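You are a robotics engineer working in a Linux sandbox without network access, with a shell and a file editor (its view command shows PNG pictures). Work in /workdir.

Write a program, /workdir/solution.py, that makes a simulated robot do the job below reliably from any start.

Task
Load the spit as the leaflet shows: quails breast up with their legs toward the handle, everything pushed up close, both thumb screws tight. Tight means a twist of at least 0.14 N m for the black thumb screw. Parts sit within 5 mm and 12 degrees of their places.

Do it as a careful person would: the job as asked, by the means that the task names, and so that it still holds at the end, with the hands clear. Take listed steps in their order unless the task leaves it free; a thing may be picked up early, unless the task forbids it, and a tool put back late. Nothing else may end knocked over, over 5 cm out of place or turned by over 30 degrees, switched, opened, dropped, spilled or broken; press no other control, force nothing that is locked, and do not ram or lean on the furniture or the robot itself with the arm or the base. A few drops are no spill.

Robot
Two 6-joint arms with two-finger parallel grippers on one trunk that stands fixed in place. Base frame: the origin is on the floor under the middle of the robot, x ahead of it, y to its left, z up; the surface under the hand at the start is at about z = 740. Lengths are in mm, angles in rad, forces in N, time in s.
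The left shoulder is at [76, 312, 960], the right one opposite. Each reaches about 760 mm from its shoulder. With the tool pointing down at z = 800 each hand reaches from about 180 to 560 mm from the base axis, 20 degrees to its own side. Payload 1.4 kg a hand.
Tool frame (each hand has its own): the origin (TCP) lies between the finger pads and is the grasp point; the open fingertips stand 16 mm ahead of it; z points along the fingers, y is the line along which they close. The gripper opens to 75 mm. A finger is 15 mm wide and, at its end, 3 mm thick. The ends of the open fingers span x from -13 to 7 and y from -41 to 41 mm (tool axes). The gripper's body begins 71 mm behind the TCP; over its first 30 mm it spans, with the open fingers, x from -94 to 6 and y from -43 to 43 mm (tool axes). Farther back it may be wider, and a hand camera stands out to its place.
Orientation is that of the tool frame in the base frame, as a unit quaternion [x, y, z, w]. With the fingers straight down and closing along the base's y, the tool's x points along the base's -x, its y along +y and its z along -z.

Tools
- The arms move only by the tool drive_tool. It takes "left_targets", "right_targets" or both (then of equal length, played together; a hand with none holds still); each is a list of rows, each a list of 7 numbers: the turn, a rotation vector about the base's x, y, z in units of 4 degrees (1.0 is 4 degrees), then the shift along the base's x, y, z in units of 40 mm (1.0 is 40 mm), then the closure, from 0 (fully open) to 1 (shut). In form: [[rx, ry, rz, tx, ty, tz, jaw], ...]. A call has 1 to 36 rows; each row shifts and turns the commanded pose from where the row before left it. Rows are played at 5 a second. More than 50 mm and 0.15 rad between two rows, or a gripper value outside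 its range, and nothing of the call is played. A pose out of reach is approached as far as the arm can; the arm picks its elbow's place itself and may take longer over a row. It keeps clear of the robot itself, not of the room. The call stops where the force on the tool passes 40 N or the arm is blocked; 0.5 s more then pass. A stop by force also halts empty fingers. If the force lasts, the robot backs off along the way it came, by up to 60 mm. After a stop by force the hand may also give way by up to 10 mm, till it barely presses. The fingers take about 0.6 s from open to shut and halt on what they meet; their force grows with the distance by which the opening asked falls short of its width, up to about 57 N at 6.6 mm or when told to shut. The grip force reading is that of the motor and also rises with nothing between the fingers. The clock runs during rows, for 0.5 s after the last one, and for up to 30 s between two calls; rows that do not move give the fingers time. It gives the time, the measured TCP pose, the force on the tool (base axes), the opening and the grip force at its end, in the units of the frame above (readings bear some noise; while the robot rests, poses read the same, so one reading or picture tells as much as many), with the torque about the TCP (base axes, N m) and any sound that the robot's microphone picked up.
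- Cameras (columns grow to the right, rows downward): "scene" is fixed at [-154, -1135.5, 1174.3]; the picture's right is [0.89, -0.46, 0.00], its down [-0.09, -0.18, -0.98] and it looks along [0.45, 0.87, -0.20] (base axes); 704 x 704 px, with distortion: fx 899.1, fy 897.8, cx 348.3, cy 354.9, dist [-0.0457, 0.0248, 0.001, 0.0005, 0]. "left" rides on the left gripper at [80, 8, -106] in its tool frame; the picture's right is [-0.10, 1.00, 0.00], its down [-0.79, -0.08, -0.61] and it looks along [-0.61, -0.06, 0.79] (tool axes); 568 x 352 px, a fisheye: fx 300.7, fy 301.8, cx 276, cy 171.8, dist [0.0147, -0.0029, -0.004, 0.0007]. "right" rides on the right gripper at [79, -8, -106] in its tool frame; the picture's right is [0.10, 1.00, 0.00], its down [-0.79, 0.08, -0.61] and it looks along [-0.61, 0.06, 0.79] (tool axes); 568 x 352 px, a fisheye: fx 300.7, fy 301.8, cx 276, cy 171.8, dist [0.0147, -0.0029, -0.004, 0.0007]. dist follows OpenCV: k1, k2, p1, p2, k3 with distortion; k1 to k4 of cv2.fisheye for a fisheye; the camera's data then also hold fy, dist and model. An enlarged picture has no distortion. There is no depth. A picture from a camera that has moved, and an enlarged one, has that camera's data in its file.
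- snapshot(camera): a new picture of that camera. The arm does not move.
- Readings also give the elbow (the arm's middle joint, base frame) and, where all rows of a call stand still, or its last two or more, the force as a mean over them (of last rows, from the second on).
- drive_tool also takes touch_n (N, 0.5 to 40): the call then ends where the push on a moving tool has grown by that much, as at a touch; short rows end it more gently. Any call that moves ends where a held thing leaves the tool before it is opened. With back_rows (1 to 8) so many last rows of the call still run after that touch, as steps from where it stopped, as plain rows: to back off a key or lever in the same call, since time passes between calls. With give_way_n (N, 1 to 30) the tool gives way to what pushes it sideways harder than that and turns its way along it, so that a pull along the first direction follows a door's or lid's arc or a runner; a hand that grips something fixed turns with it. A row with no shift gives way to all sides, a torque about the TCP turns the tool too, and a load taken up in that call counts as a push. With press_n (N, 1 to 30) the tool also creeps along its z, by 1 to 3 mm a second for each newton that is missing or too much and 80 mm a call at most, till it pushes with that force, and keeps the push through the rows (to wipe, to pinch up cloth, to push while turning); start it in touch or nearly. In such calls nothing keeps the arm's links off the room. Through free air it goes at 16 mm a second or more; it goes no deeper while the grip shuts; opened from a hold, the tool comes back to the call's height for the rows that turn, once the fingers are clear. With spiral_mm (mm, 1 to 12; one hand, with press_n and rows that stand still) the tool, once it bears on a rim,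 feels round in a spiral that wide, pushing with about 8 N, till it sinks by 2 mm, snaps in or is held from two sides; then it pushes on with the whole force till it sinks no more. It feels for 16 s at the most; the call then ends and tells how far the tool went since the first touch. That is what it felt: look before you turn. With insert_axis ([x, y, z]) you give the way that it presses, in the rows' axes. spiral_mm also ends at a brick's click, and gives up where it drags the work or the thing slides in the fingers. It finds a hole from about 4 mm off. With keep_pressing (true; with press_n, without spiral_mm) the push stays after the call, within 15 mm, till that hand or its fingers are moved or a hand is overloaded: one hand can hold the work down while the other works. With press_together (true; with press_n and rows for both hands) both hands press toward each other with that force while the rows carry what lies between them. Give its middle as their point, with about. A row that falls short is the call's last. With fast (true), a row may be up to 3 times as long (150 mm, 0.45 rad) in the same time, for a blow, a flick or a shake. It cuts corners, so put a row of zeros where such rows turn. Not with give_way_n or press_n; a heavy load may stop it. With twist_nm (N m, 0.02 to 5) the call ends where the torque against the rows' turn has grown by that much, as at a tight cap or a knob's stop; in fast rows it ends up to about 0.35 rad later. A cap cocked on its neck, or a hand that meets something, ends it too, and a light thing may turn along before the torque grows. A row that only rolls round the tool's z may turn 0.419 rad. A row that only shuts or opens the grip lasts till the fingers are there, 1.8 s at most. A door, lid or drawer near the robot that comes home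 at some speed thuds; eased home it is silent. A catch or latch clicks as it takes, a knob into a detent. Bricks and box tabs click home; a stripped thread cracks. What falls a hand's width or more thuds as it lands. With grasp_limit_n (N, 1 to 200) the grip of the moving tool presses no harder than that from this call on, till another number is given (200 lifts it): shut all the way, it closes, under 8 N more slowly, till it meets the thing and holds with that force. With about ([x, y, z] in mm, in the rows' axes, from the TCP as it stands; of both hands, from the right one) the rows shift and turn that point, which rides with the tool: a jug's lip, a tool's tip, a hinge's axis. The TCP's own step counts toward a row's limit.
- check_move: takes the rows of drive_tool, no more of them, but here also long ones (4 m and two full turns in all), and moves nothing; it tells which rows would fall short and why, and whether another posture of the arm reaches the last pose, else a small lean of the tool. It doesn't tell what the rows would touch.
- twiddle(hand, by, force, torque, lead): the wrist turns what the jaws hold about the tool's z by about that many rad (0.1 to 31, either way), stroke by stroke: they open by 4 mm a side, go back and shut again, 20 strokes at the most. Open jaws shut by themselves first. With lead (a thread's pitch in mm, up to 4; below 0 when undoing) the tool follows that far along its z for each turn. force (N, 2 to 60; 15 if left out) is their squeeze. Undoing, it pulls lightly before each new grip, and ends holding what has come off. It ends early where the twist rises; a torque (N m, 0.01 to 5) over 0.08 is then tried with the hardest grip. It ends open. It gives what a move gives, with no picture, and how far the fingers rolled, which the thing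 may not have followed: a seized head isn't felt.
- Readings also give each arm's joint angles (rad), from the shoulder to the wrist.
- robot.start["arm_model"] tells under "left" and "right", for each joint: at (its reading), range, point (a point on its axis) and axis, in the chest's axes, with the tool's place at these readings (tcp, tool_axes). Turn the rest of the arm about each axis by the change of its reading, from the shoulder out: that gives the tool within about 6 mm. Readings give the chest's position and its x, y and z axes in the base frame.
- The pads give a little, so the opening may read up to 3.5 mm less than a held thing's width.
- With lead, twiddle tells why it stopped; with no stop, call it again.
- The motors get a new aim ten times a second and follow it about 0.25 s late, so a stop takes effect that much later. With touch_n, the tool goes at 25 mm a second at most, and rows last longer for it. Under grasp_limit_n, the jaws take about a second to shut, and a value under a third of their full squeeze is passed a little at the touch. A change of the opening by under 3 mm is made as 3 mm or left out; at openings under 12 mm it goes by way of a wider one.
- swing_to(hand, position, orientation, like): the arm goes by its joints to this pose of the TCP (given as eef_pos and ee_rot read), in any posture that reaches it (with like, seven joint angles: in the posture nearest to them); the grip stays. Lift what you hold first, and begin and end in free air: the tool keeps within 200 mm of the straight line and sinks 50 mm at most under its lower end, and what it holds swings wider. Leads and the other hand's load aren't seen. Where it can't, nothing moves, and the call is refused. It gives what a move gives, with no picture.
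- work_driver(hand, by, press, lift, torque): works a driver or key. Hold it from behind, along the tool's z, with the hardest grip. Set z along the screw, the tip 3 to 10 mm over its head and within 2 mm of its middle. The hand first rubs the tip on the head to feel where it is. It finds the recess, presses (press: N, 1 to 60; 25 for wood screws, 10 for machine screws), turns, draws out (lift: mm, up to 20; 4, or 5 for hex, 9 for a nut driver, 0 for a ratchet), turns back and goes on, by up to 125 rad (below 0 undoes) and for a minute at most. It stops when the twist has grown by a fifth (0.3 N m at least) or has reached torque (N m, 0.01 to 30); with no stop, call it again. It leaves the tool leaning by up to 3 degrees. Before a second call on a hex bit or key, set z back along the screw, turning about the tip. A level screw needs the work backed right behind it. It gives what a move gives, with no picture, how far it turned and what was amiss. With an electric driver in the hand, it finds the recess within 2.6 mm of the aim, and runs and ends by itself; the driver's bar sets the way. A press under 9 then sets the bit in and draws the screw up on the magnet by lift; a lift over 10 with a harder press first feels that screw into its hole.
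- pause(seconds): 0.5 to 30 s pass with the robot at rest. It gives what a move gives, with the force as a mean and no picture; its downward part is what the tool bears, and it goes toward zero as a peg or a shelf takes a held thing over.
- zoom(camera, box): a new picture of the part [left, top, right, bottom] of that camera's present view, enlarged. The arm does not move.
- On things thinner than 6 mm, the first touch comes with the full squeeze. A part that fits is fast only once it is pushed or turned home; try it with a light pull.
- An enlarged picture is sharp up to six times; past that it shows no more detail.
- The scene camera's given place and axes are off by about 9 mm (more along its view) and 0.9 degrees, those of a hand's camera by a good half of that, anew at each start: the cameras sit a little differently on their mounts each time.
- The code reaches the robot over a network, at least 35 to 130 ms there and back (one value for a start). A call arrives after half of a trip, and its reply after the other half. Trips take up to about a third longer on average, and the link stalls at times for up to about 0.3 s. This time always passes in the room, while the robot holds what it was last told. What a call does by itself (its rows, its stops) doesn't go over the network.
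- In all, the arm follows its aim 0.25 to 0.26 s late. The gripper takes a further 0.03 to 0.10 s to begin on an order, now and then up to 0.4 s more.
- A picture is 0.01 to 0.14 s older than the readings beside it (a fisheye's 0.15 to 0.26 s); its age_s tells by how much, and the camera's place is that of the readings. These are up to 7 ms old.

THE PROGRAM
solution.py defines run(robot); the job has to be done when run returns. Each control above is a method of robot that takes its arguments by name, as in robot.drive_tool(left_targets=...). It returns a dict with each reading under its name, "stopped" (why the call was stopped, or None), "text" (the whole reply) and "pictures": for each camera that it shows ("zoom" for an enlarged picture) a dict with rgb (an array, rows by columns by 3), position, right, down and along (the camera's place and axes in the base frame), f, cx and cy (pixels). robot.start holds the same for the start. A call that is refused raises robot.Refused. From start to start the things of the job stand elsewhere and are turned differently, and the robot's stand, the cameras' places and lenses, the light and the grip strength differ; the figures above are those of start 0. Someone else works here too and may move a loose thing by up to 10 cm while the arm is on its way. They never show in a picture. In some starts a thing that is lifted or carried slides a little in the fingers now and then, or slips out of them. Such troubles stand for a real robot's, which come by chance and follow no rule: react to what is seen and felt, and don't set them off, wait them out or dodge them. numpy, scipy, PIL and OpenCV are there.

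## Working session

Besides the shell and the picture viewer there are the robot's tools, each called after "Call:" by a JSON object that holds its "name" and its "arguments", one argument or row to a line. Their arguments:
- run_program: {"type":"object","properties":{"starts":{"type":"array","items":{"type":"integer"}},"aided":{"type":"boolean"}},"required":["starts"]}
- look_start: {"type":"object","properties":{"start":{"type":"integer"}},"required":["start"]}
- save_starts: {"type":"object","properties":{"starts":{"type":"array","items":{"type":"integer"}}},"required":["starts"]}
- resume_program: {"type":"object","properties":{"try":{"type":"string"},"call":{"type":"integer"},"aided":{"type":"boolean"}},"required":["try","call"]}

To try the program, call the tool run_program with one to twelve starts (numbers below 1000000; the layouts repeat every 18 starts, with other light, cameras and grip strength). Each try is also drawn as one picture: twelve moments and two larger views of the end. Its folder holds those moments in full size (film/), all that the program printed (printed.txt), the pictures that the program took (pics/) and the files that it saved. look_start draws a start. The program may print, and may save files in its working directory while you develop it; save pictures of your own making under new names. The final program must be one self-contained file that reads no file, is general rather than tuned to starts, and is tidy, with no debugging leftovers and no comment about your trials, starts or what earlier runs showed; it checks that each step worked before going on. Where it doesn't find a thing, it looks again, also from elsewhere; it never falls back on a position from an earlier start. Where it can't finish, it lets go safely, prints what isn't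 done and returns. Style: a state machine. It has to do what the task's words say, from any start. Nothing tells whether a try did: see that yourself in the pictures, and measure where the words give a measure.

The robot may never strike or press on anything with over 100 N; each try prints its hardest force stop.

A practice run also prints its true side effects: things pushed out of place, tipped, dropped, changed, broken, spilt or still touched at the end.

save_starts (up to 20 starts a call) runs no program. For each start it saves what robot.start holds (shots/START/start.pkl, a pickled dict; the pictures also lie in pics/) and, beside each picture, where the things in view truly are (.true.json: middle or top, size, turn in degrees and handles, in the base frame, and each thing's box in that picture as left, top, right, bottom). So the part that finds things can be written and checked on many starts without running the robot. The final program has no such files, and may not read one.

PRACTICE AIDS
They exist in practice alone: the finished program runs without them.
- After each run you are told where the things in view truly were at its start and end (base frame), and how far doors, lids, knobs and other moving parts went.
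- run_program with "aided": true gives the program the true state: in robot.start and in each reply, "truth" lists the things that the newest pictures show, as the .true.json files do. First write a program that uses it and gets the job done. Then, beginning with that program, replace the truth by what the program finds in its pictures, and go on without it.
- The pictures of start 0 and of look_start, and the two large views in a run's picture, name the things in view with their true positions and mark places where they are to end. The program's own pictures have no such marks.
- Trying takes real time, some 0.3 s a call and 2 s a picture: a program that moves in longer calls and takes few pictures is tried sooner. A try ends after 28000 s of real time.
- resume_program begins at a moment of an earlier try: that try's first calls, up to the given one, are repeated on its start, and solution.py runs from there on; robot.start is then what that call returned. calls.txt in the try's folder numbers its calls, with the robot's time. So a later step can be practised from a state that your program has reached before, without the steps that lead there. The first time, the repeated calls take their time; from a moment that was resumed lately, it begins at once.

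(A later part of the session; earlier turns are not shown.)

```bash
cd /workdir && cat src/k_rod.py
```

```text
# ---------------------------------------------------------------------------
# Working along the rod (s: mm from the collar)
# ---------------------------------------------------------------------------
Step = collections.namedtuple("Step", "name seat flip entry")
Step.__doc__ = """entry: how far before its seat a part meets the tines or the quail before it."""
LEAFLET_STEPS = [Step("bearing", 12, UNTURNED, 0), Step("end fork", 35, UNTURNED, 0), Step("quail", 93, UNTURNED, 35),
                 Step("double fork", 147, UNTURNED, 20), Step("quail", 201, UNTURNED, 35),
                 Step("double fork", 255, UNTURNED, 20), Step("quail", 309, UNTURNED, 35),
                 Step("end fork", 367, HALF_TURN, 20), Step("handle", 430, UNTURNED, 0)]
QUAIL_REAR_WALLS, QUAIL_SAG, TIPPED = 29.0, 1.5, 0.2


def poor_view(arm, tool):
    """How badly a hand at a pose in a quail's frame sees how the quail lies across the rod."""
    look = -unit((tool @ arm.mount)[:3, 3])[0]
    return 4 * max(look - 0.63, 0) + 2 * max(-look - 0.25, 0)


class Loader(Finder):
    """Threading parts onto the rod and pushing them home."""

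    def __init__(self, robot):
        super().__init__(robot)
        self.loaded = []

    @property
    def along(self):
        return self.rod.T[:3, 0]

    def slot(self, s, aside=0.0, height=0.0):
        return self.rod.T @ pose(None, (s, aside, height))

    def on_rod(self, T):
        return inverse(self.rod.T) @ T

    def station(self, T):
        return self.on_rod(T)[0, 3]

    def roll(self, T):
        return np.arcsin(self.on_rod(T)[2, 1])

    def across_sight(self, eye):
        return unit(np.cross(eye - self.rod.place, self.along))

    def rod_error(self, view, s, covers):
        """How far across the line of sight a view shows the rod from its known place."""
        stations = np.arange(max(s - 130, 2), min(s + 130, self.length - POINT_LENGTH), 1.5)
        across, shifts = self.across_sight(view.eye), np.arange(-22, 23) * 0.25
        eye, scores, lines = apply(inverse(self.rod.T), view.eye), -0.004 * shifts ** 2, 0
        for corner in square(0, 4, 4):
            points = apply(self.rod.T, stations[:, None] * EX + corner)
            keep = view.shows(view.project(points), 4) & ((eye * corner).max() > 20)
            for thing in covers:
                keep[keep] = ~thing.hides(points[keep], view.eye, 1.5)
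            if keep.sum() >= 7:
                pixels = view.project(points[keep, None] + shifts[:, None] * across)
                normals = unit(view.project(points[keep] + self.along) - view.project(points[keep]))[:, ::-1] * [1, -1]
                slopes = sample(view.slopes(max(0.9, 0.3 * view.scale(points[keep].mean(0)))), pixels)
                strength = norm(np.einsum("nskc,nk->nsc", slopes.reshape(*pixels.shape, 3), normals))
                crest = strength / np.maximum(cv2.dilate(strength, np.ones((1, 7), np.uint8)), 1e-6)
                scores += (crest ** 2 * strength ** 2 / (strength ** 2 + FAINT_EDGE ** 2)).mean(0)
                lines += 1
        return across * shifts[scores.argmax()] * (lines > 1 and scores.max() > 0.45 * lines)

    def fit_on_rod(self, name, T, views, reach):
        """The pose of a part on the rod, up to reach mm along it from T, and the share of its edges that were found."""
        soft, seen = name == "quail", self.on_rod(T)
        flip = max((a @ b for a in (UNTURNED, HALF_TURN) for b in QUARTER_ROLLS), key=lambda T: np.trace(T.T @ seen))
        rolls = self.roll(T) + np.array([0, -0.2, 0.2] + [-0.4, 0.4] * (len(views) > 1)) if soft else [0.0]
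        guesses = [self.slot(seen[0, 3], -15 * roll, -QUAIL_SAG * soft) @ pose(turn(yaw * EZ) @ turn(roll * EX)) @
                   (UNTURNED if soft else flip) for roll in rolls for yaw in (0, -0.07, 0.07)]
        shifts = grid([reach, 9, 3], 1.4) if soft else grid([reach, 0, 0], 1.0)
        return locate(name, guesses, shifts @ self.rod.T[:3, :3].T, views,
                      (0.15, 0.025, 0.1, 5, 5, 4.5) if soft else (0.1, 0.02, 0.07, 4, 0.5, 0.5))

    def against_rod(self, arm, T, view):
        """The held part's pose T, corrected by how far the view shows the rod from its known place."""
        return shifted(T, -self.rod_error(view, self.station(T), self.loaded + [Thing("", arm.held.shape, T)]))

    def sight(self, arm):
        """Measures where the held quail is on the rod, and takes that into the grasp if it is seen well."""
        view = self.view_of_hold(arm)
        T, found = self.fit_on_rod("quail", arm.held_pose, [view], 22)
        if found > 0.42:
            T, inward = self.against_rod(arm, T, view), np.cross(self.along, self.across_sight(view.eye))
            arm.grasp = inverse(shifted(T, inward * (-0.8 * QUAIL_SAG - self.on_rod(T)[2, 3]) / inward[2])) @ arm.tool

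    def seat(self, step):
        """Where the next part comes to a stop, going by the part before it or, for the handle, by the rod's point."""
        if step.name == "handle":
            return step.seat + self.length - ROD_LENGTH
        return step.seat + (self.station(self.loaded[-1].T) - LEAFLET_STEPS[len(self.loaded) - 1].seat if self.loaded else 0)

    def anchor(self, arm):
        """Takes into the grasp that the rod runs through the middle of the held part."""
        T = arm.held_pose
        arm.grasp = inverse(pose(T[:3, :3], self.slot(self.station(T))[:3, 3])) @ arm.tool

    def stops(self, step):
        """Where a part waits before the point, and where it is safely on the rod."""
        lead = -apply(step.flip, kind_of(step.name).shape.corners)[:, 0].min()
        return self.length + lead + 22, max(self.length - 32, step.seat)

    def can_pass(self, arm, tool, width, name, margin=0.09):
        """Whether a hand at work on the rod reaches a pose, can draw back from it, and clears what lies on the table."""
        ignored = [thing for thing in self.world.things if thing.low[2] > TABLE + 40 or thing is arm.held or
                   (name == "handle" and thing.name in PARTS)]
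        return all(arm.reach(backed(tool, back), margin) is not None for back in (0, 25)) and \
            self.world.gap(hand_at(tool, width + 8), ignored, 5.0) > 2.5

    def rod_mounts(self, step):
        kind, mounts = kind_of(step.name), []
        waiting, safe = self.stops(step)
        for arm, option in itertools.product(self.arms, kind.mounts):
            if all(self.can_pass(arm, self.slot(s) @ option.T, option.width, step.name, 0.1)
                   for s in np.linspace(waiting, safe - 8, 4)):
                flips = [step.flip @ alike for alike in kind.alike]
                mounts += [Mount(arm, option._replace(T=inverse(flip) @ option.T), flip) for flip in flips]
        return mounts

    def thread(self, arm, step, flip):
        """Brings the held part over the rod's point."""
        waiting, safe = self.stops(step)
        mouth = self.length + kind_of(step.name).half
        self.go(arm, self.slot(waiting) @ flip @ arm.grasp)
        for lift, roll in ((0, 0), (2.5, 0.1), (-2.5, -0.1)):
            arm.glide(self.slot(mouth + 9) @ flip @ arm.grasp)
            view = self.check_hold(arm)
            arm.grasp = inverse(self.against_rod(arm, arm.held_pose, view)) @ arm.tool
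            start = self.slot(mouth + 5, 0, lift) @ pose(turn(roll * EX)) @ flip @ arm.grasp
            arm.glide(start, 5)
            arm.settle(start, 1.3, 4, [self.along])
            if arm.slide(start, -self.along, 28, 4, 10) > 24:
                arm.slide(self.slot(mouth - 23) @ flip @ arm.grasp, -self.along, mouth - 23 - safe, 6, 25)
                if self.station(arm.held_pose) < safe + 15:
                    return
        if step.name == "handle":  # Its outside does not tell how its square socket lies: the other way, then.
            arm.grasp = pose(turn(np.pi / 4 * EX)) @ arm.grasp
        raise Trouble("the %s does not go onto the rod" % step.name)

    def farthest(self, arm, option, width, name, s, goal):
        """How far toward the goal an arm can take a grip, given in the rod's frame."""
        while s > goal and self.can_pass(arm, self.slot(max(s - 4, goal)) @ option, width, name):
            s -= 4
        return max(s, goal)

    def best_reach(self, thing, options, s, goal, back=0.0):
        """The arm and the grip that get a part farthest toward the goal, and how far that is.

        The grip must also do for drawing the part back by so many mm."""
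        skip, ranked = [self.rod, thing] + self.loaded, []
        for arm, option in itertools.product(self.arms, options):
            cost = grip_cost(self.world, arm, self.slot(s), option, skip)
            if np.isfinite(cost) and (not back or self.can_pass(arm, self.slot(s + back) @ option.T, option.width, thing.name)):
                end = self.farthest(arm, option.T, option.width, thing.name, s, goal)
                if self.world.gap(hand_at(self.slot(end) @ option.T, option.width + 8), skip, 3.0) > 2:
                    cost += 0.04 * (end - goal) + (end > goal) + poor_view(arm, option.T) * (thing.name == "quail")
                    ranked.append((cost + 3 * (end > max(s - 8, goal)), len(ranked), arm, option, end))
        if not ranked or min(ranked)[4] > max(s - 8, goal):
            raise Trouble("no hand reaches the %s on the rod" % thing.name)
        return min(ranked)[2:]

    def regrip(self, thing, step, flip, back=0.0):
        """Takes hold of a part that is on the rod; returns the arm."""
        seen, s, soft = thing.T, self.station(thing.T), step.name == "quail"
        arm, option, _ = self.best_reach(thing, kind_of(step.name).mounts, s, min(s, step.seat - 6), back)
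        option = option._replace(T=inverse(flip) @ option.T, spare=18 if soft or s > step.seat + 22 else 9)
        thing.put(self.slot(s, *self.on_rod(seen)[1:3, 3] * soft) @ flip)
        self.take(arm, thing, option, look=False)
        if soft:
            arm.grasp = inverse(seen) @ arm.tool
            self.sight(arm)
        else:
            arm.grasp = option.T
        return arm

    def upright(self, arm, flip):
        """The held part's turn in the rod's frame, set straight; a quail that has tipped keeps its roll."""
        roll = self.roll(arm.held_pose)
        return pose(turn(roll * EX)) if arm.held.name == "quail" and abs(roll) > TIPPED else flip

    def carry(self, arm, step, flip):
        """Takes the held part along the rod; tells whether this hand can go on to its seat."""
        soft, s = step.name == "quail", self.station(arm.held_pose)
        if not soft:
            self.anchor(arm)
        elif abs(self.roll(arm.held_pose)) > TIPPED:
            return False
        end = self.farthest(arm, flip @ arm.grasp, arm.width, step.name, s, step.seat - 6)
        stop = max(end, self.seat(step) + (step.entry + 8 if step.entry else -6 if step.name == "handle" else 16))
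        if s > stop + 3:
            arm.slide(self.slot(s, 0, -QUAIL_SAG * soft) @ flip @ arm.grasp, -self.along, s - stop, 6, free=s - step.seat)
        if soft and s > stop + 30 and poor_view(arm, arm.grasp) > 0.4:
            return False
        return end <= step.seat + (-2 if soft else 6) and self.station(arm.held_pose) < stop + 10

    def draw_back(self, arm, step, flip):
        """Draws the held part clear of the part before it."""
        if step.name != "quail":
            self.anchor(arm)
        arm.slide(arm.tool, self.along, self.seat(step) + step.entry + 12 - self.station(arm.held_pose), 5, 12)

    def tines_aside(self, distance):
        """How far to the side the last part loaded points, at a distance behind its middle."""
        T = self.on_rod(self.loaded[-1].T)
        return T[1, 3] * (self.loaded[-1].name == "quail") + distance * T[1, 0] / T[0, 0]

    def spike(self, arm, step, offsets):
        """Pushes the held quail onto the tines and up to its seat, feeling for them at some offsets to the side."""
        first = self.seat(step) + step.entry + 6
        if self.station(arm.held_pose) > first - 16:
            for offset in offsets:
                aim = self.slot(first, self.tines_aside(44) + offset, -QUAIL_SAG)
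                arm.glide(aim @ arm.grasp, 6)
                self.sight(arm)
                arm.settle(aim @ arm.grasp, 0.9, 4, [self.along, EZ])
                if arm.slide(aim @ arm.grasp, -self.along, 22, 3, 11) > 18:
                    arm.grasp = pose(None, 0.5 * offset * EY) @ arm.grasp
                    break
            else:
                return False
        s = self.station(arm.held_pose)
        arm.slide(self.slot(s, 0, -QUAIL_SAG) @ arm.grasp, -self.along, s - step.seat + 8, 4, 12)
        return True

    def stab(self, arm, step, flip, offsets):
        """Pushes the held fork's tines into the quail before it, as far as the finger between them allows."""
        first = self.seat(step) + step.entry + 6
        for offset in offsets:
            pointing = pose(turn(-np.clip((self.tines_aside(QUAIL_REAR_WALLS) + offset) / 42, -0.12, 0.12) * EZ - 0.015 * EY))
            aim = self.slot(first) @ pointing @ flip
            self.anchor(arm)
            arm.glide(aim @ arm.grasp, 6)
            self.anchor(arm)
            arm.settle(aim @ arm.grasp, 0.9, 4, self.rod.T[:3, :3].T)
            self.anchor(arm)
            if arm.slide(aim @ arm.grasp, -self.along, step.entry - 1, 3, 10) > step.entry - 6:
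                return True
        return False

    def leave_on_rod(self, arm, flip, seated):
        """Lets go of a part on the rod. A quail tips unless it is first set down on the rod's middle."""
        soft = arm.held.name == "quail"
        if soft:
            arm.glide(shifted(arm.tool, -2.5 * EZ), 3, load=np.r_[np.zeros(5), -1.0])
            if not seated:
                self.sight(arm)
            s, _, height = self.on_rod(arm.held_pose)[:3, 3]
            goal = self.slot(s, -0.8 * arm.tool[:3, 2] @ self.rod.T[:3, 1], height) @ self.upright(arm, flip) @ arm.grasp
            if norm(difference(goal, arm.tool)[3:]) > 3:
                arm.glide(goal, 4)
            arm.settle(goal, 1.2, 3, [self.along])
        self.let_go(arm, 22 if soft else 6 if seated else 10)

    def push_home(self, thing, step, flip, force):
        """Pushes a part along the rod with the tips of the shut fingers until it stops."""
        for _ in range(3):
            s = self.station(thing.T) + 8
            arm, option, end = self.best_reach(thing, fingertips(step.name), s, step.seat - 9)
            start = self.slot(s) @ option.T
            self.use(arm, 0)
            self.go(arm, backed(start, 25))
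            arm.glide(start, 8)
            arm.settle(start, 1.5, 3, [self.along])
            got = arm.slide(start, -self.along, s - end, force, 12, free=s - step.seat - 3)
            thing.put(self.slot(s - got) @ flip)
            arm.withdraw(7 * self.along - 4 * arm.tool[:3, 2])
            arm.withdraw(-25 * arm.tool[:3, 2])
            if got < s - end - 3 or end < step.seat - 4:
                return

    def measure_on_rod(self, things, reach=22):
        """Looks at neighbouring parts on the rod; the last of them may be reach mm from where it is thought to be."""
        ends = [self.station(things[0].T) - kind_of(things[0].name).half,
                self.station(things[-1].T) + kind_of(things[-1].name).half]
        middle, size = self.slot(np.mean(ends))[:3, 3], ends[1] - ends[0] + 45 + 2 * reach
        covers = list(dict.fromkeys(self.loaded + things))
        views = self.close_views(middle, size, 2, covers + [self.rod], wishes=[unit(self.rod.T[:3, 1] - 1.1 * EZ), -EZ])
        for view in views:
            view.T = shifted(view.T, -self.rod_error(view, np.mean(ends), covers))
        for thing in things[::-1]:
            self.world.screen(views, thing.place, view_size(thing) / 2, [thing] + [self.rod] * (thing.name == "quail"))
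            T, found = self.fit_on_rod(thing.name, thing.T, views, reach if thing is things[-1] else 14)
            if found > kind_of(thing.name).sure + 0.05 * (thing.name == "quail"):
                thing.put(T)
            elif thing is things[-1]:
                raise Missing("the %s is not seen on the rod" % thing.name)

    def seek_on_rod(self, thing, step, flip):
        """Looks for a part along the free length of the rod, first where it is thought to be."""
        thought, s = thing.T, self.station(thing.T)
        others = [other for other in np.arange(step.seat + 25, self.length + 25, 65) if abs(other - s) > 12]
        for station in [s] + sorted(others, key=lambda other: abs(other - s)):
            thing.put(self.slot(station) @ flip)
            with contextlib.suppress(Missing):
                return self.measure_on_rod([thing], 36)
        thing.put(thought)
        raise Missing("the %s is not on the rod" % thing.name)

    def sits_level(self, thing):
        T = self.on_rod(thing.T)
        return thing.name != "quail" or (abs(self.roll(thing.T)) < TIPPED and abs(T[1, 3]) < 3.8 and abs(T[1, 0]) < 0.14)
```

```bash
cd /workdir && cat src/m_job.py src/l_screws.py
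```

```text
# ---------------------------------------------------------------------------
# The job as a state machine: each state is a method that returns the next state
# ---------------------------------------------------------------------------
class Job(Screwer):
    def __init__(self, robot):
        super().__init__(robot)
        self.views = self.part = self.arm = self.flip = None
        self.robot, self.screws, self.counts, self.lean = robot, [], collections.Counter(), 0.0

    @property
    def step(self):
        return LEAFLET_STEPS[len(self.loaded)] if len(self.loaded) < len(LEAFLET_STEPS) else None

    @property
    def fork(self):
        """The end fork that gets the next screw."""
        return [thing for thing in self.loaded if thing.name == "end fork"][len(self.screws)]

    def loose(self, *names):
        return [thing for thing in self.world.named(*names) if thing not in self.loaded + self.screws]

    def finished_world(self):
        world = copy.copy(self.world)
        world.things = world.things + [Thing(step.name, kind_of(step.name).shape, self.slot(step.seat) @ step.flip)
                                       for step in LEAFLET_STEPS[len(self.loaded):]]
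        return world

    def mounts_for(self, name):
        """The grips for the next part of a kind."""
        if name == "screw":
            world = self.finished_world()
            forks = [thing for thing in world.named("end fork") if thing.low[2] > TABLE + 40]
            return self.screw_mounts(world, max(forks, key=lambda fork: fork.place[1] * (-1 if self.screws else 1)))
        return self.rod_mounts(next(step for step in LEAFLET_STEPS[len(self.loaded):] if step.name == name))

    def ways_to_move(self, thing):
        """Grips for carrying a part or, where these are poor, a way to drag it out from under the rod."""
        takes = sorted(itertools.islice(ways_to_take(self.world, self.arms, thing), 24), key=lambda take: take.cost)[:8]
        if thing.name == "quail" or (takes and takes[0].cost < 3.2):
            return takes, None
        outward = -self.rod.T[:3, 1]
        drags = itertools.islice(ways_to_drag(self.world, self.arms, thing, outward), 20)
        return takes, min((drag for drag in drags if not takes or drag.shift @ outward > 30),
                          key=lambda drag: drag.cost, default=None)

    def transfer(self, thing, mounts):
        """Lays a part where, and how, it can be taken for the spit, or at least drags it nearer."""
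        takes, drag = self.ways_to_move(thing)
        if drag:
            self.drag(drag.arm, thing, drag.tool, drag.shift)
        elif takes:
            take, T = plan_transfer(self.world, self.finished_world(), takes, thing, mounts)
            self.lift(take.arm, thing, take.grip)
            self.put_down(take.arm, T @ take.arm.grasp)
        else:
            raise Trouble("no hand gets at the %s" % thing.name)

    def gets_shut_in(self, thing):
        """Whether the loaded spit would put a part out of reach."""
        if thing.name == "bearing" or thing.gap(Thing("", ROD, shifted(self.rod.T, -60 * EZ)), 110.0) >= 110:
            return False
        later = self.finished_world()
        return best_mount(later, thing, thing.T, self.mounts_for(thing.name))[0] > 3 and \
            not any(take.cost < 2.7 for take in itertools.islice(ways_to_take(later, self.arms, thing), 12))

    def on_spit(self, T):
        """Whether the part at work, at T, is on the rod or, for a screw, in its boss."""
        if self.part.name == "screw":
            return self.step is None and norm(apply(T, (SCREW_REACH - 4) * EX) - apply(self.fork.T, BOSS_TOP * EZ)) < 3.5
        s, *aside = self.on_rod(T)[:3, 3]
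        return norm(aside) < 16 and s < self.length - 8

    def free_hands(self):
        """Leaves what a hand holds on the rod, or puts it back on the table, and draws the hand back."""
        for arm in self.arms:
            if not arm.in_step:
                arm.regain_aim()
            if arm.held and (not arm.taken_at or (self.step and self.on_spit(arm.held_pose))):
                self.let_go(arm, 12)
            elif arm.held:
                s, *aside = self.on_rod(arm.held_pose)[:3, 3]
                arm.withdraw(max(self.length + 70 - s, 1) * self.along if norm(aside) < 16 else 12 * EZ)
                self.world.bad_poses.append(arm.taken_at[0])
                self.put_down(arm, *arm.taken_at, doubt=10)
            elif self.world.arm_gap(arm, arm.q) < 10:
                arm.set_fingers(min(max(arm.opening, arm.width + 10), FULL_OPENING))
                arm.withdraw(-APPROACH * arm.tool[:3, 2])

    def set_level(self, quail):
        """Sets a loaded quail back on the middle of the rod."""
        self.arm = self.regrip(quail, LEAFLET_STEPS[self.loaded.index(quail)], UNTURNED)
        self.leave_on_rod(self.arm, UNTURNED, False)

    def count(self, what, limit):
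        """Counts how often something is tried at the present step."""
        key = what, len(self.loaded), len(self.screws)
        self.counts[key] += 1
        if self.counts[key] > limit:
            raise Stuck("too many tries to " + what)
        return self.counts[key]

    def enter(self, state):
        """Runs one state and returns the next."""
        try:
            try:
                return getattr(self, state)()
            except (Trouble, self.robot.Refused) as trouble:
                print("Trouble in state %s: %s" % (state, trouble))
                if isinstance(trouble, Dropped):
                    self.upset.add(self.part.name)
                self.count("recover", 8)
                return "recover"
        except Stuck as reason:
            print("Giving up:", reason)
            return "give_up"

    # -- states
    def survey(self):
        self.views = self.look_round()
        return "find_parts"

    def find_parts(self):
        self.take_stock(self.chart_table(self.views), trusting=True)
        self.views = None
        self.level()
        return "gauge"

    def gauge(self):
        self.measure_rod()
        return "search" if self.lacking() else "clear"

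    def search(self):
        """Looks for the lacking parts all over the table and, for the part at work, along the rod."""
        self.look_again()
        if self.step and self.flip is not None and self.part.name == self.step.name and self.part.name in self.lacking():
            self.part = Thing(self.part.name, self.part.shape, self.slot(self.length - 25))
            self.seek_on_rod(self.part, self.step, self.flip)
            self.world.things.append(self.part)
            return "inspect"
        if self.lacking():
            raise Missing("not found: " + ", ".join(self.lacking()))
        return "clear"

    def clear(self):
        """Moves a part that the loaded spit would put out of reach, the nearest first."""
        for thing in sorted(self.loose(*PARTS), key=lambda thing: thing.place[0]) if self.step else ():
            if self.counts[thing] < 5 and self.gets_shut_in(thing) and any(self.ways_to_move(thing)):
                self.part = thing
                self.counts[thing] += 1
                self.observe(thing)
                self.transfer(thing, self.mounts_for(thing.name))
                return "clear"
        return "fetch"

    def fetch(self):
        """Takes the next part with a grip that will do for the spit."""
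        if len(self.screws) == 2:
            return "finish"
        name = self.step.name if self.step else "screw"
        mounts = self.mounts_for(name)
        if not mounts:
            raise Trouble("no hand can bring the %s to the spit" % name)
        self.part = part = min(self.loose(name), key=lambda thing: min(best_mount(self.world, thing, thing.T, mounts)[0], 5))
        for patience in (3.5, 4.5, np.inf, np.inf):
            self.observe(part)
            cost, mount = best_mount(self.world, part, part.T, mounts)
            if cost < patience:
                self.arm, self.flip, self.lean = mount.arm, mount.flip, 0.0
                self.lift(self.arm, part, mount.grip)
                self.check_hold(self.arm)
                moved = difference(inverse(self.arm.grasp), inverse(mount.grip.T))
                if self.step and (norm(moved[:3]) > 0.3 or norm(moved[3:]) > (14 if name == "quail" else 7)):
                    raise Trouble("the %s sits askew in the fingers" % name)
                return "mount" if self.step else "set_screw"
            self.transfer(part, mounts)
        raise Trouble("the %s does not come to lie within reach" % name)

    def mount(self):
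        self.thread(self.arm, self.step, self.flip)
        return "advance"

    def advance(self):
        """Takes the held part as far along the rod as this hand can."""
        step, arm = self.step, self.arm
        arrives = seated = self.carry(arm, step, self.flip)
        if arrives and step.entry:
            apart = 1.8 if self.count("get the tines into the quail", 8) % 2 else 3.4
            offsets = self.lean + apart * np.array([0, 1, -1])
            seated = self.spike(arm, step, offsets) if step.name == "quail" else self.stab(arm, step, self.flip, offsets)
            if not seated:
                self.draw_back(arm, step, self.flip)
        self.leave_on_rod(arm, self.flip, seated)
        if step.name in ("quail", "handle") or arrives != seated:
            return "inspect"
        return "change_hands" if step.entry and not arrives else "push"

    def change_hands(self):
        self.count("take the part along the rod", 12)
        self.arm = self.regrip(self.part, self.step, self.flip)
        return "advance"

    def back_off(self):
        """Draws back a part whose tines, or the tines before it, have gone wrong."""
        step, (s, aside) = self.step, self.on_rod(self.part.T)[:2, 3]
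        self.count("draw the part back", 4)
        self.lean = -1.5 * np.sign(aside) * (step.name == "quail")
        self.arm = self.regrip(self.part, step, self.flip, self.seat(step) + step.entry + 12 - s)
        self.draw_back(self.arm, step, self.flip)
        self.leave_on_rod(self.arm, self.flip, False)
        return "inspect"

    def push(self):
        self.push_home(self.part, self.step, self.flip, min(2 + 3 * self.count("push the part home", 10), 14))
        return "inspect"

    def inspect(self):
        """Looks where the part sits on the rod and decides what it still needs."""
        step, part, soft = self.step, self.part, self.step.name == "quail"
        before = self.loaded[-1:] if self.station(part.T) < step.seat + 60 and step.name != "handle" else []
        self.measure_on_rod(before + [part])
        if before and not self.sits_level(before[0]):
            self.count("level the quail", 4)
            self.set_level(before[0])
            return "inspect"
        s, level = self.station(part.T), self.sits_level(part)
        gap = s - self.seat(step)
        tries = self.count("seat the part", 12) if gap < max(step.entry - 4, 8) else 0
        if level and gap < 2.2 + 0.35 * tries and (s < step.seat + 4.5 or soft or tries > 2):
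            self.loaded.append(part)
            return "clear" if self.step else "review"
        if step.entry and tries and gap > (4 if soft else 10) and (not level or tries % 3 == 0):
            return "back_off"
        return "change_hands" if soft or (step.entry and gap > 12) else "push"

    def review(self):
        """Before the screws lock the forks: do all the quails still sit level?"""
        for quail in self.loaded[6:1:-2]:
            self.measure_on_rod([quail], 8)
            while not self.sits_level(quail):
                self.count("level the quail", 6)
                self.set_level(quail)
                self.measure_on_rod([quail], 8)
        return "fetch"

    def set_screw(self):
        self.insert(self.arm, self.fork, self.flip)
        self.let_go(self.arm, 14)
        return "turn_screw"

    def turn_screw(self):
        self.measure_screw(self.part, self.fork)
        if not self.tighten(self.part, self.fork):
            raise Trouble("the screw does not get tight")
        if self.measure_screw(self.part, self.fork) < LEAD_IN + THREAD_TRAVEL - 1.5:
            raise Trouble("the screw is not all the way in")
        self.screws.append(self.part)
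        return "fetch"

    def recover(self):
        """After a trouble: frees the hands and finds out what has become of the part at work."""
        if self.rod is None or self.views:
            return "survey"
        self.free_hands()
        part = self.part
        if self.length is None:
            return "gauge"
        if part not in self.loose(*PARTS):
            return "search" if self.lacking() else "review" if part in self.loaded[8:] else "clear"
        with contextlib.suppress(Missing):
            if not self.on_spit(part.T):
                if part.low[2] > TABLE + 15:
                    part.put(settled(part.name, part.T))
                self.observe(part, 3)
                return "clear"
            if self.step:
                self.seek_on_rod(part, self.step, self.flip)
                return "inspect"
            self.measure_screw(part, self.fork)
            return "turn_screw"
        self.world.things.remove(part)
        self.look_near(part.place)
        return "search" if self.lacking() else "clear"

    def give_up(self):
        for attempt in (self.free_hands, self.lower_and_open, self.finish):
            with contextlib.suppress(Trouble, self.robot.Refused):
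                attempt()
        left = [step.name for step in LEAFLET_STEPS[len(self.loaded):]] + ["thumb screw"] * (2 - len(self.screws))
        print("Not done:", ", ".join(left) or "drawing the hands back")

    def lower_and_open(self):
        for arm in self.arms:
            if arm.held:
                arm.slide(arm.tool, -EZ, arm.tool[2, 3] - TABLE, 2.0)
                self.let_go(arm, 12)

    def finish(self):
        for arm in self.arms:
            self.world.travel(arm, PARKED)


def run(robot):
    job, state = Job(robot), "survey"
    while state:
        state = job.enter(state)


# ---------------------------------------------------------------------------
# The thumb screws
# ---------------------------------------------------------------------------
LEAD_IN, THREAD_TRAVEL, PITCH = 3.5, 4.7, 0.8
AZIMUTHS = np.arange(-16, 16) * np.pi / 16


class Screwer(Loader):
    """Standing the thumb screws in the end forks' bosses and turning them tight."""

    def screw_mounts(self, world, fork):
        kind, mounts = kind_of("screw"), []
        for arm, option in itertools.product(self.arms, kind.mounts):
            if self.best_azimuth(world, arm, fork, option)[0] < 4:
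                mounts += [Mount(arm, option._replace(T=inverse(flip) @ option.T), flip) for flip in kind.alike]
        return mounts

    def best_azimuth(self, world, arm, fork, option):
        """The cost of standing a screw in the fork's boss from the best side, and that side."""
        knob, skip = apply(fork.T, (0, 0, BOSS_TOP + SCREW_REACH)), (fork, arm.held)
        low, high = ([grip_cost(world, arm, standing(knob + lift * EZ, azimuth), option, skip) for azimuth in AZIMUTHS]
                     for lift in (-LEAD_IN, 16))
        costs = np.maximum(low, np.maximum(np.roll(high, 2), np.roll(high, -2)))
        return costs.min(), AZIMUTHS[costs.argmin()]

    def find_boss(self, fork, arm, views, screws, spread):
        """The top of an end fork's boss, from views taken by the hand that held its screw at the poses in screws."""
        for view, T in zip(self.world.screen(views, fork.place, 40, [fork, arm.held]), screws):
            view.screens.append(Thing("screw", SCREW, T))
        T, found = locate(fork.name, [fork.T], grid([4, 2, 2], 1.0) @ fork.T[:3, :3].T, views, spread)
        if found < 0.3:
            raise Trouble("the end fork's boss is not seen")
        return apply(T, BOSS_TOP * EZ)

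    def hover(self, arm, fork, flip):
        """Looks at the boss from three sides; returns the tool's pose that has the held screw's tip on its top."""
        cost, azimuth = self.best_azimuth(self.world, arm, fork, Grip(flip @ arm.grasp, arm.width, 0))
        if not np.isfinite(cost):
            raise Trouble("the screw is not held well for the boss")
        top, views, screws = apply(fork.T, BOSS_TOP * EZ), [], []
        for swing in (0.4, -0.4, 0.0):
            self.go(arm, standing(top + (SCREW_REACH + 16) * EZ, azimuth + swing) @ flip @ arm.grasp)
            views.append(arm.zoom(top, 80))
            screws.append(arm.held_pose)
        top = self.find_boss(fork, arm, views, screws, (0.05, 0.01, 0.05, 3, 2, 2))
        self.check_hold(arm, SCREW_REACH * EX)
        return standing(top + SCREW_REACH * EZ, azimuth) @ flip @ arm.grasp

    def insert(self, arm, fork, flip):
        """Stands the held screw in the fork's boss.

        The tip first touches the boss's rim. There it is as high as the hole, so one view tells the way to the hole."""
        start = shifted(self.hover(arm, fork, flip), 3.5 * self.along + 6 * EZ)
        tip, rim = apply(inverse(arm.grasp), SCREW_REACH * EX), []
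        for nudge in (0, 0, 0.7, -0.7, 0, 1.4, -1.4, 0, 0.7, -0.7, 2.1, -2.1, 0, 0, 0):
            arm.glide(start, 5)
            arm.settle(start, 0.6, 5, [EZ])
            if arm.slide(start, -EZ, 5 + LEAD_IN if rim else 13, 1.5, 3) > 11.5:
                raise Trouble("the screw does not touch the boss")
            view = self.check_hold(arm, SCREW_REACH * EX)
            touch, seen = apply(arm.tool, tip), apply(arm.held_pose, SCREW_REACH * EX)
            top = self.find_boss(fork, arm, [view], [arm.held_pose], (0.04, 0.01, 0.03, 2, 1.5, 2))
            miss, away = view.on_level(view.project(top), seen[2]) - seen, unit((seen - view.eye) * [1, 1, 0])
            if rim and touch[2] < np.percentile(rim, 65) - 1.9 and miss @ away > 1.0:
                return
            rim.append(touch[2])
            arm.glide(shifted(arm.tool, 3.5 * EZ), 4)
            start = shifted(start, touch + miss + nudge * away + 2.5 * EZ - apply(start, tip))
        raise Trouble("the screw does not go into the boss")

    def measure_screw(self, screw, fork):
        """Looks at a screw in its boss and returns how deep its tip is in."""
        views = self.views_of(screw, 3)
        T, found = locate("screw", [screw.T], grid([5, 5, 6], 1.0), views, (0.01, 0.1, 0.1, 3, 3, 3))
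        if found < kind_of("screw").sure:
            raise Missing("the screw does not stand in its boss")
        screw.put(T)
        self.world.screen(views, fork.place, 40, [fork])
        T, found = locate(fork.name, [fork.T], grid([4, 2, 2], 1.0) @ fork.T[:3, :3].T, views, (0.08, 0.02, 0.05, 3, 2, 2))
        if found > 0.3:
            fork.put(T)
        return BOSS_TOP - apply(inverse(fork.T) @ screw.T, SCREW_REACH * EX)[2]

    def best_swing(self, screw, fork):
        """The arm, the grip and the azimuths of the longest clear stroke round the knob."""
        strokes = []
        for arm, tilt in itertools.product(self.arms, (0.15, 0.3, 0.5, 0.7, 0.9, 1.1)):
            option, run = knob_grip(tilt)._replace(spare=12), []
            for azimuth in np.r_[AZIMUTHS[::-1], AZIMUTHS[::-1] - 2 * np.pi]:
                T = standing(screw.place - 2 * EZ, azimuth)
                run = run + [azimuth] if grip_cost(self.world, arm, T, option, (screw, fork)) < 3 else []
                strokes.append((min(len(run), 15) - 4 * tilt, len(strokes), arm, option, run[-15:]))
        _, _, arm, option, run = max(strokes)
        if len(run) < 4:
            raise Trouble("no hand can turn the screw")
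        return arm, option, run[0], run[-1]

    def tighten(self, screw, fork, strokes=60):
        """Turns a screw stroke by stroke, until it twice holds against the twist."""
        arm, option, first, last = self.best_swing(screw, fork)
        knob, held_up = screw.place.copy(), 0

        def arc(start, end, step):
            return [arm.reach(standing(knob, start + (end - start) * share) @ option.T, 0.0)
                    for share in eased(abs(end - start) / step)]

        def azimuth():
            y = arm.tool[:3, 1]
            return first - (first + 1 - np.arctan2(-y[0], y[1])) % (2 * np.pi) + 1

        self.use(arm, option.width + option.spare)
        self.go(arm, backed(standing(knob, first) @ option.T, APPROACH))
        arm.glide(standing(knob, first) @ option.T, 8)
        for _ in range(strokes):
            arm.settle(standing(knob, first) @ option.T, 1.0, 3, [EZ])
            arm.set_fingers(0, grasp_limit_n=30)
            if abs(arm.width + 1 - option.width) > 3:
                raise Trouble("the fingers missed the screw's knob")
            arm.follow(arc(first, max(last, first - 0.8), 0.05) if held_up else arc(first, last, 0.1), twist_nm=0.25)
            turned_by = first - azimuth()
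            held_up = (held_up + 1 if turned_by < 0.5 else 1) if arm.stopped else 0
            knob[2] = max(knob[2] - PITCH * turned_by / (2 * np.pi), screw.place[2] - THREAD_TRAVEL)
            arm.set_fingers(option.width + option.spare)
            if not arm.in_step:
                arm.regain_aim()
            if held_up == 2:
                break
            arm.follow(arc(azimuth(), first, 0.125))
        screw.put(pose(screw.T[:3, :3], knob))
        arm.withdraw(-35 * arm.tool[:3, 2])
        return held_up == 2
```

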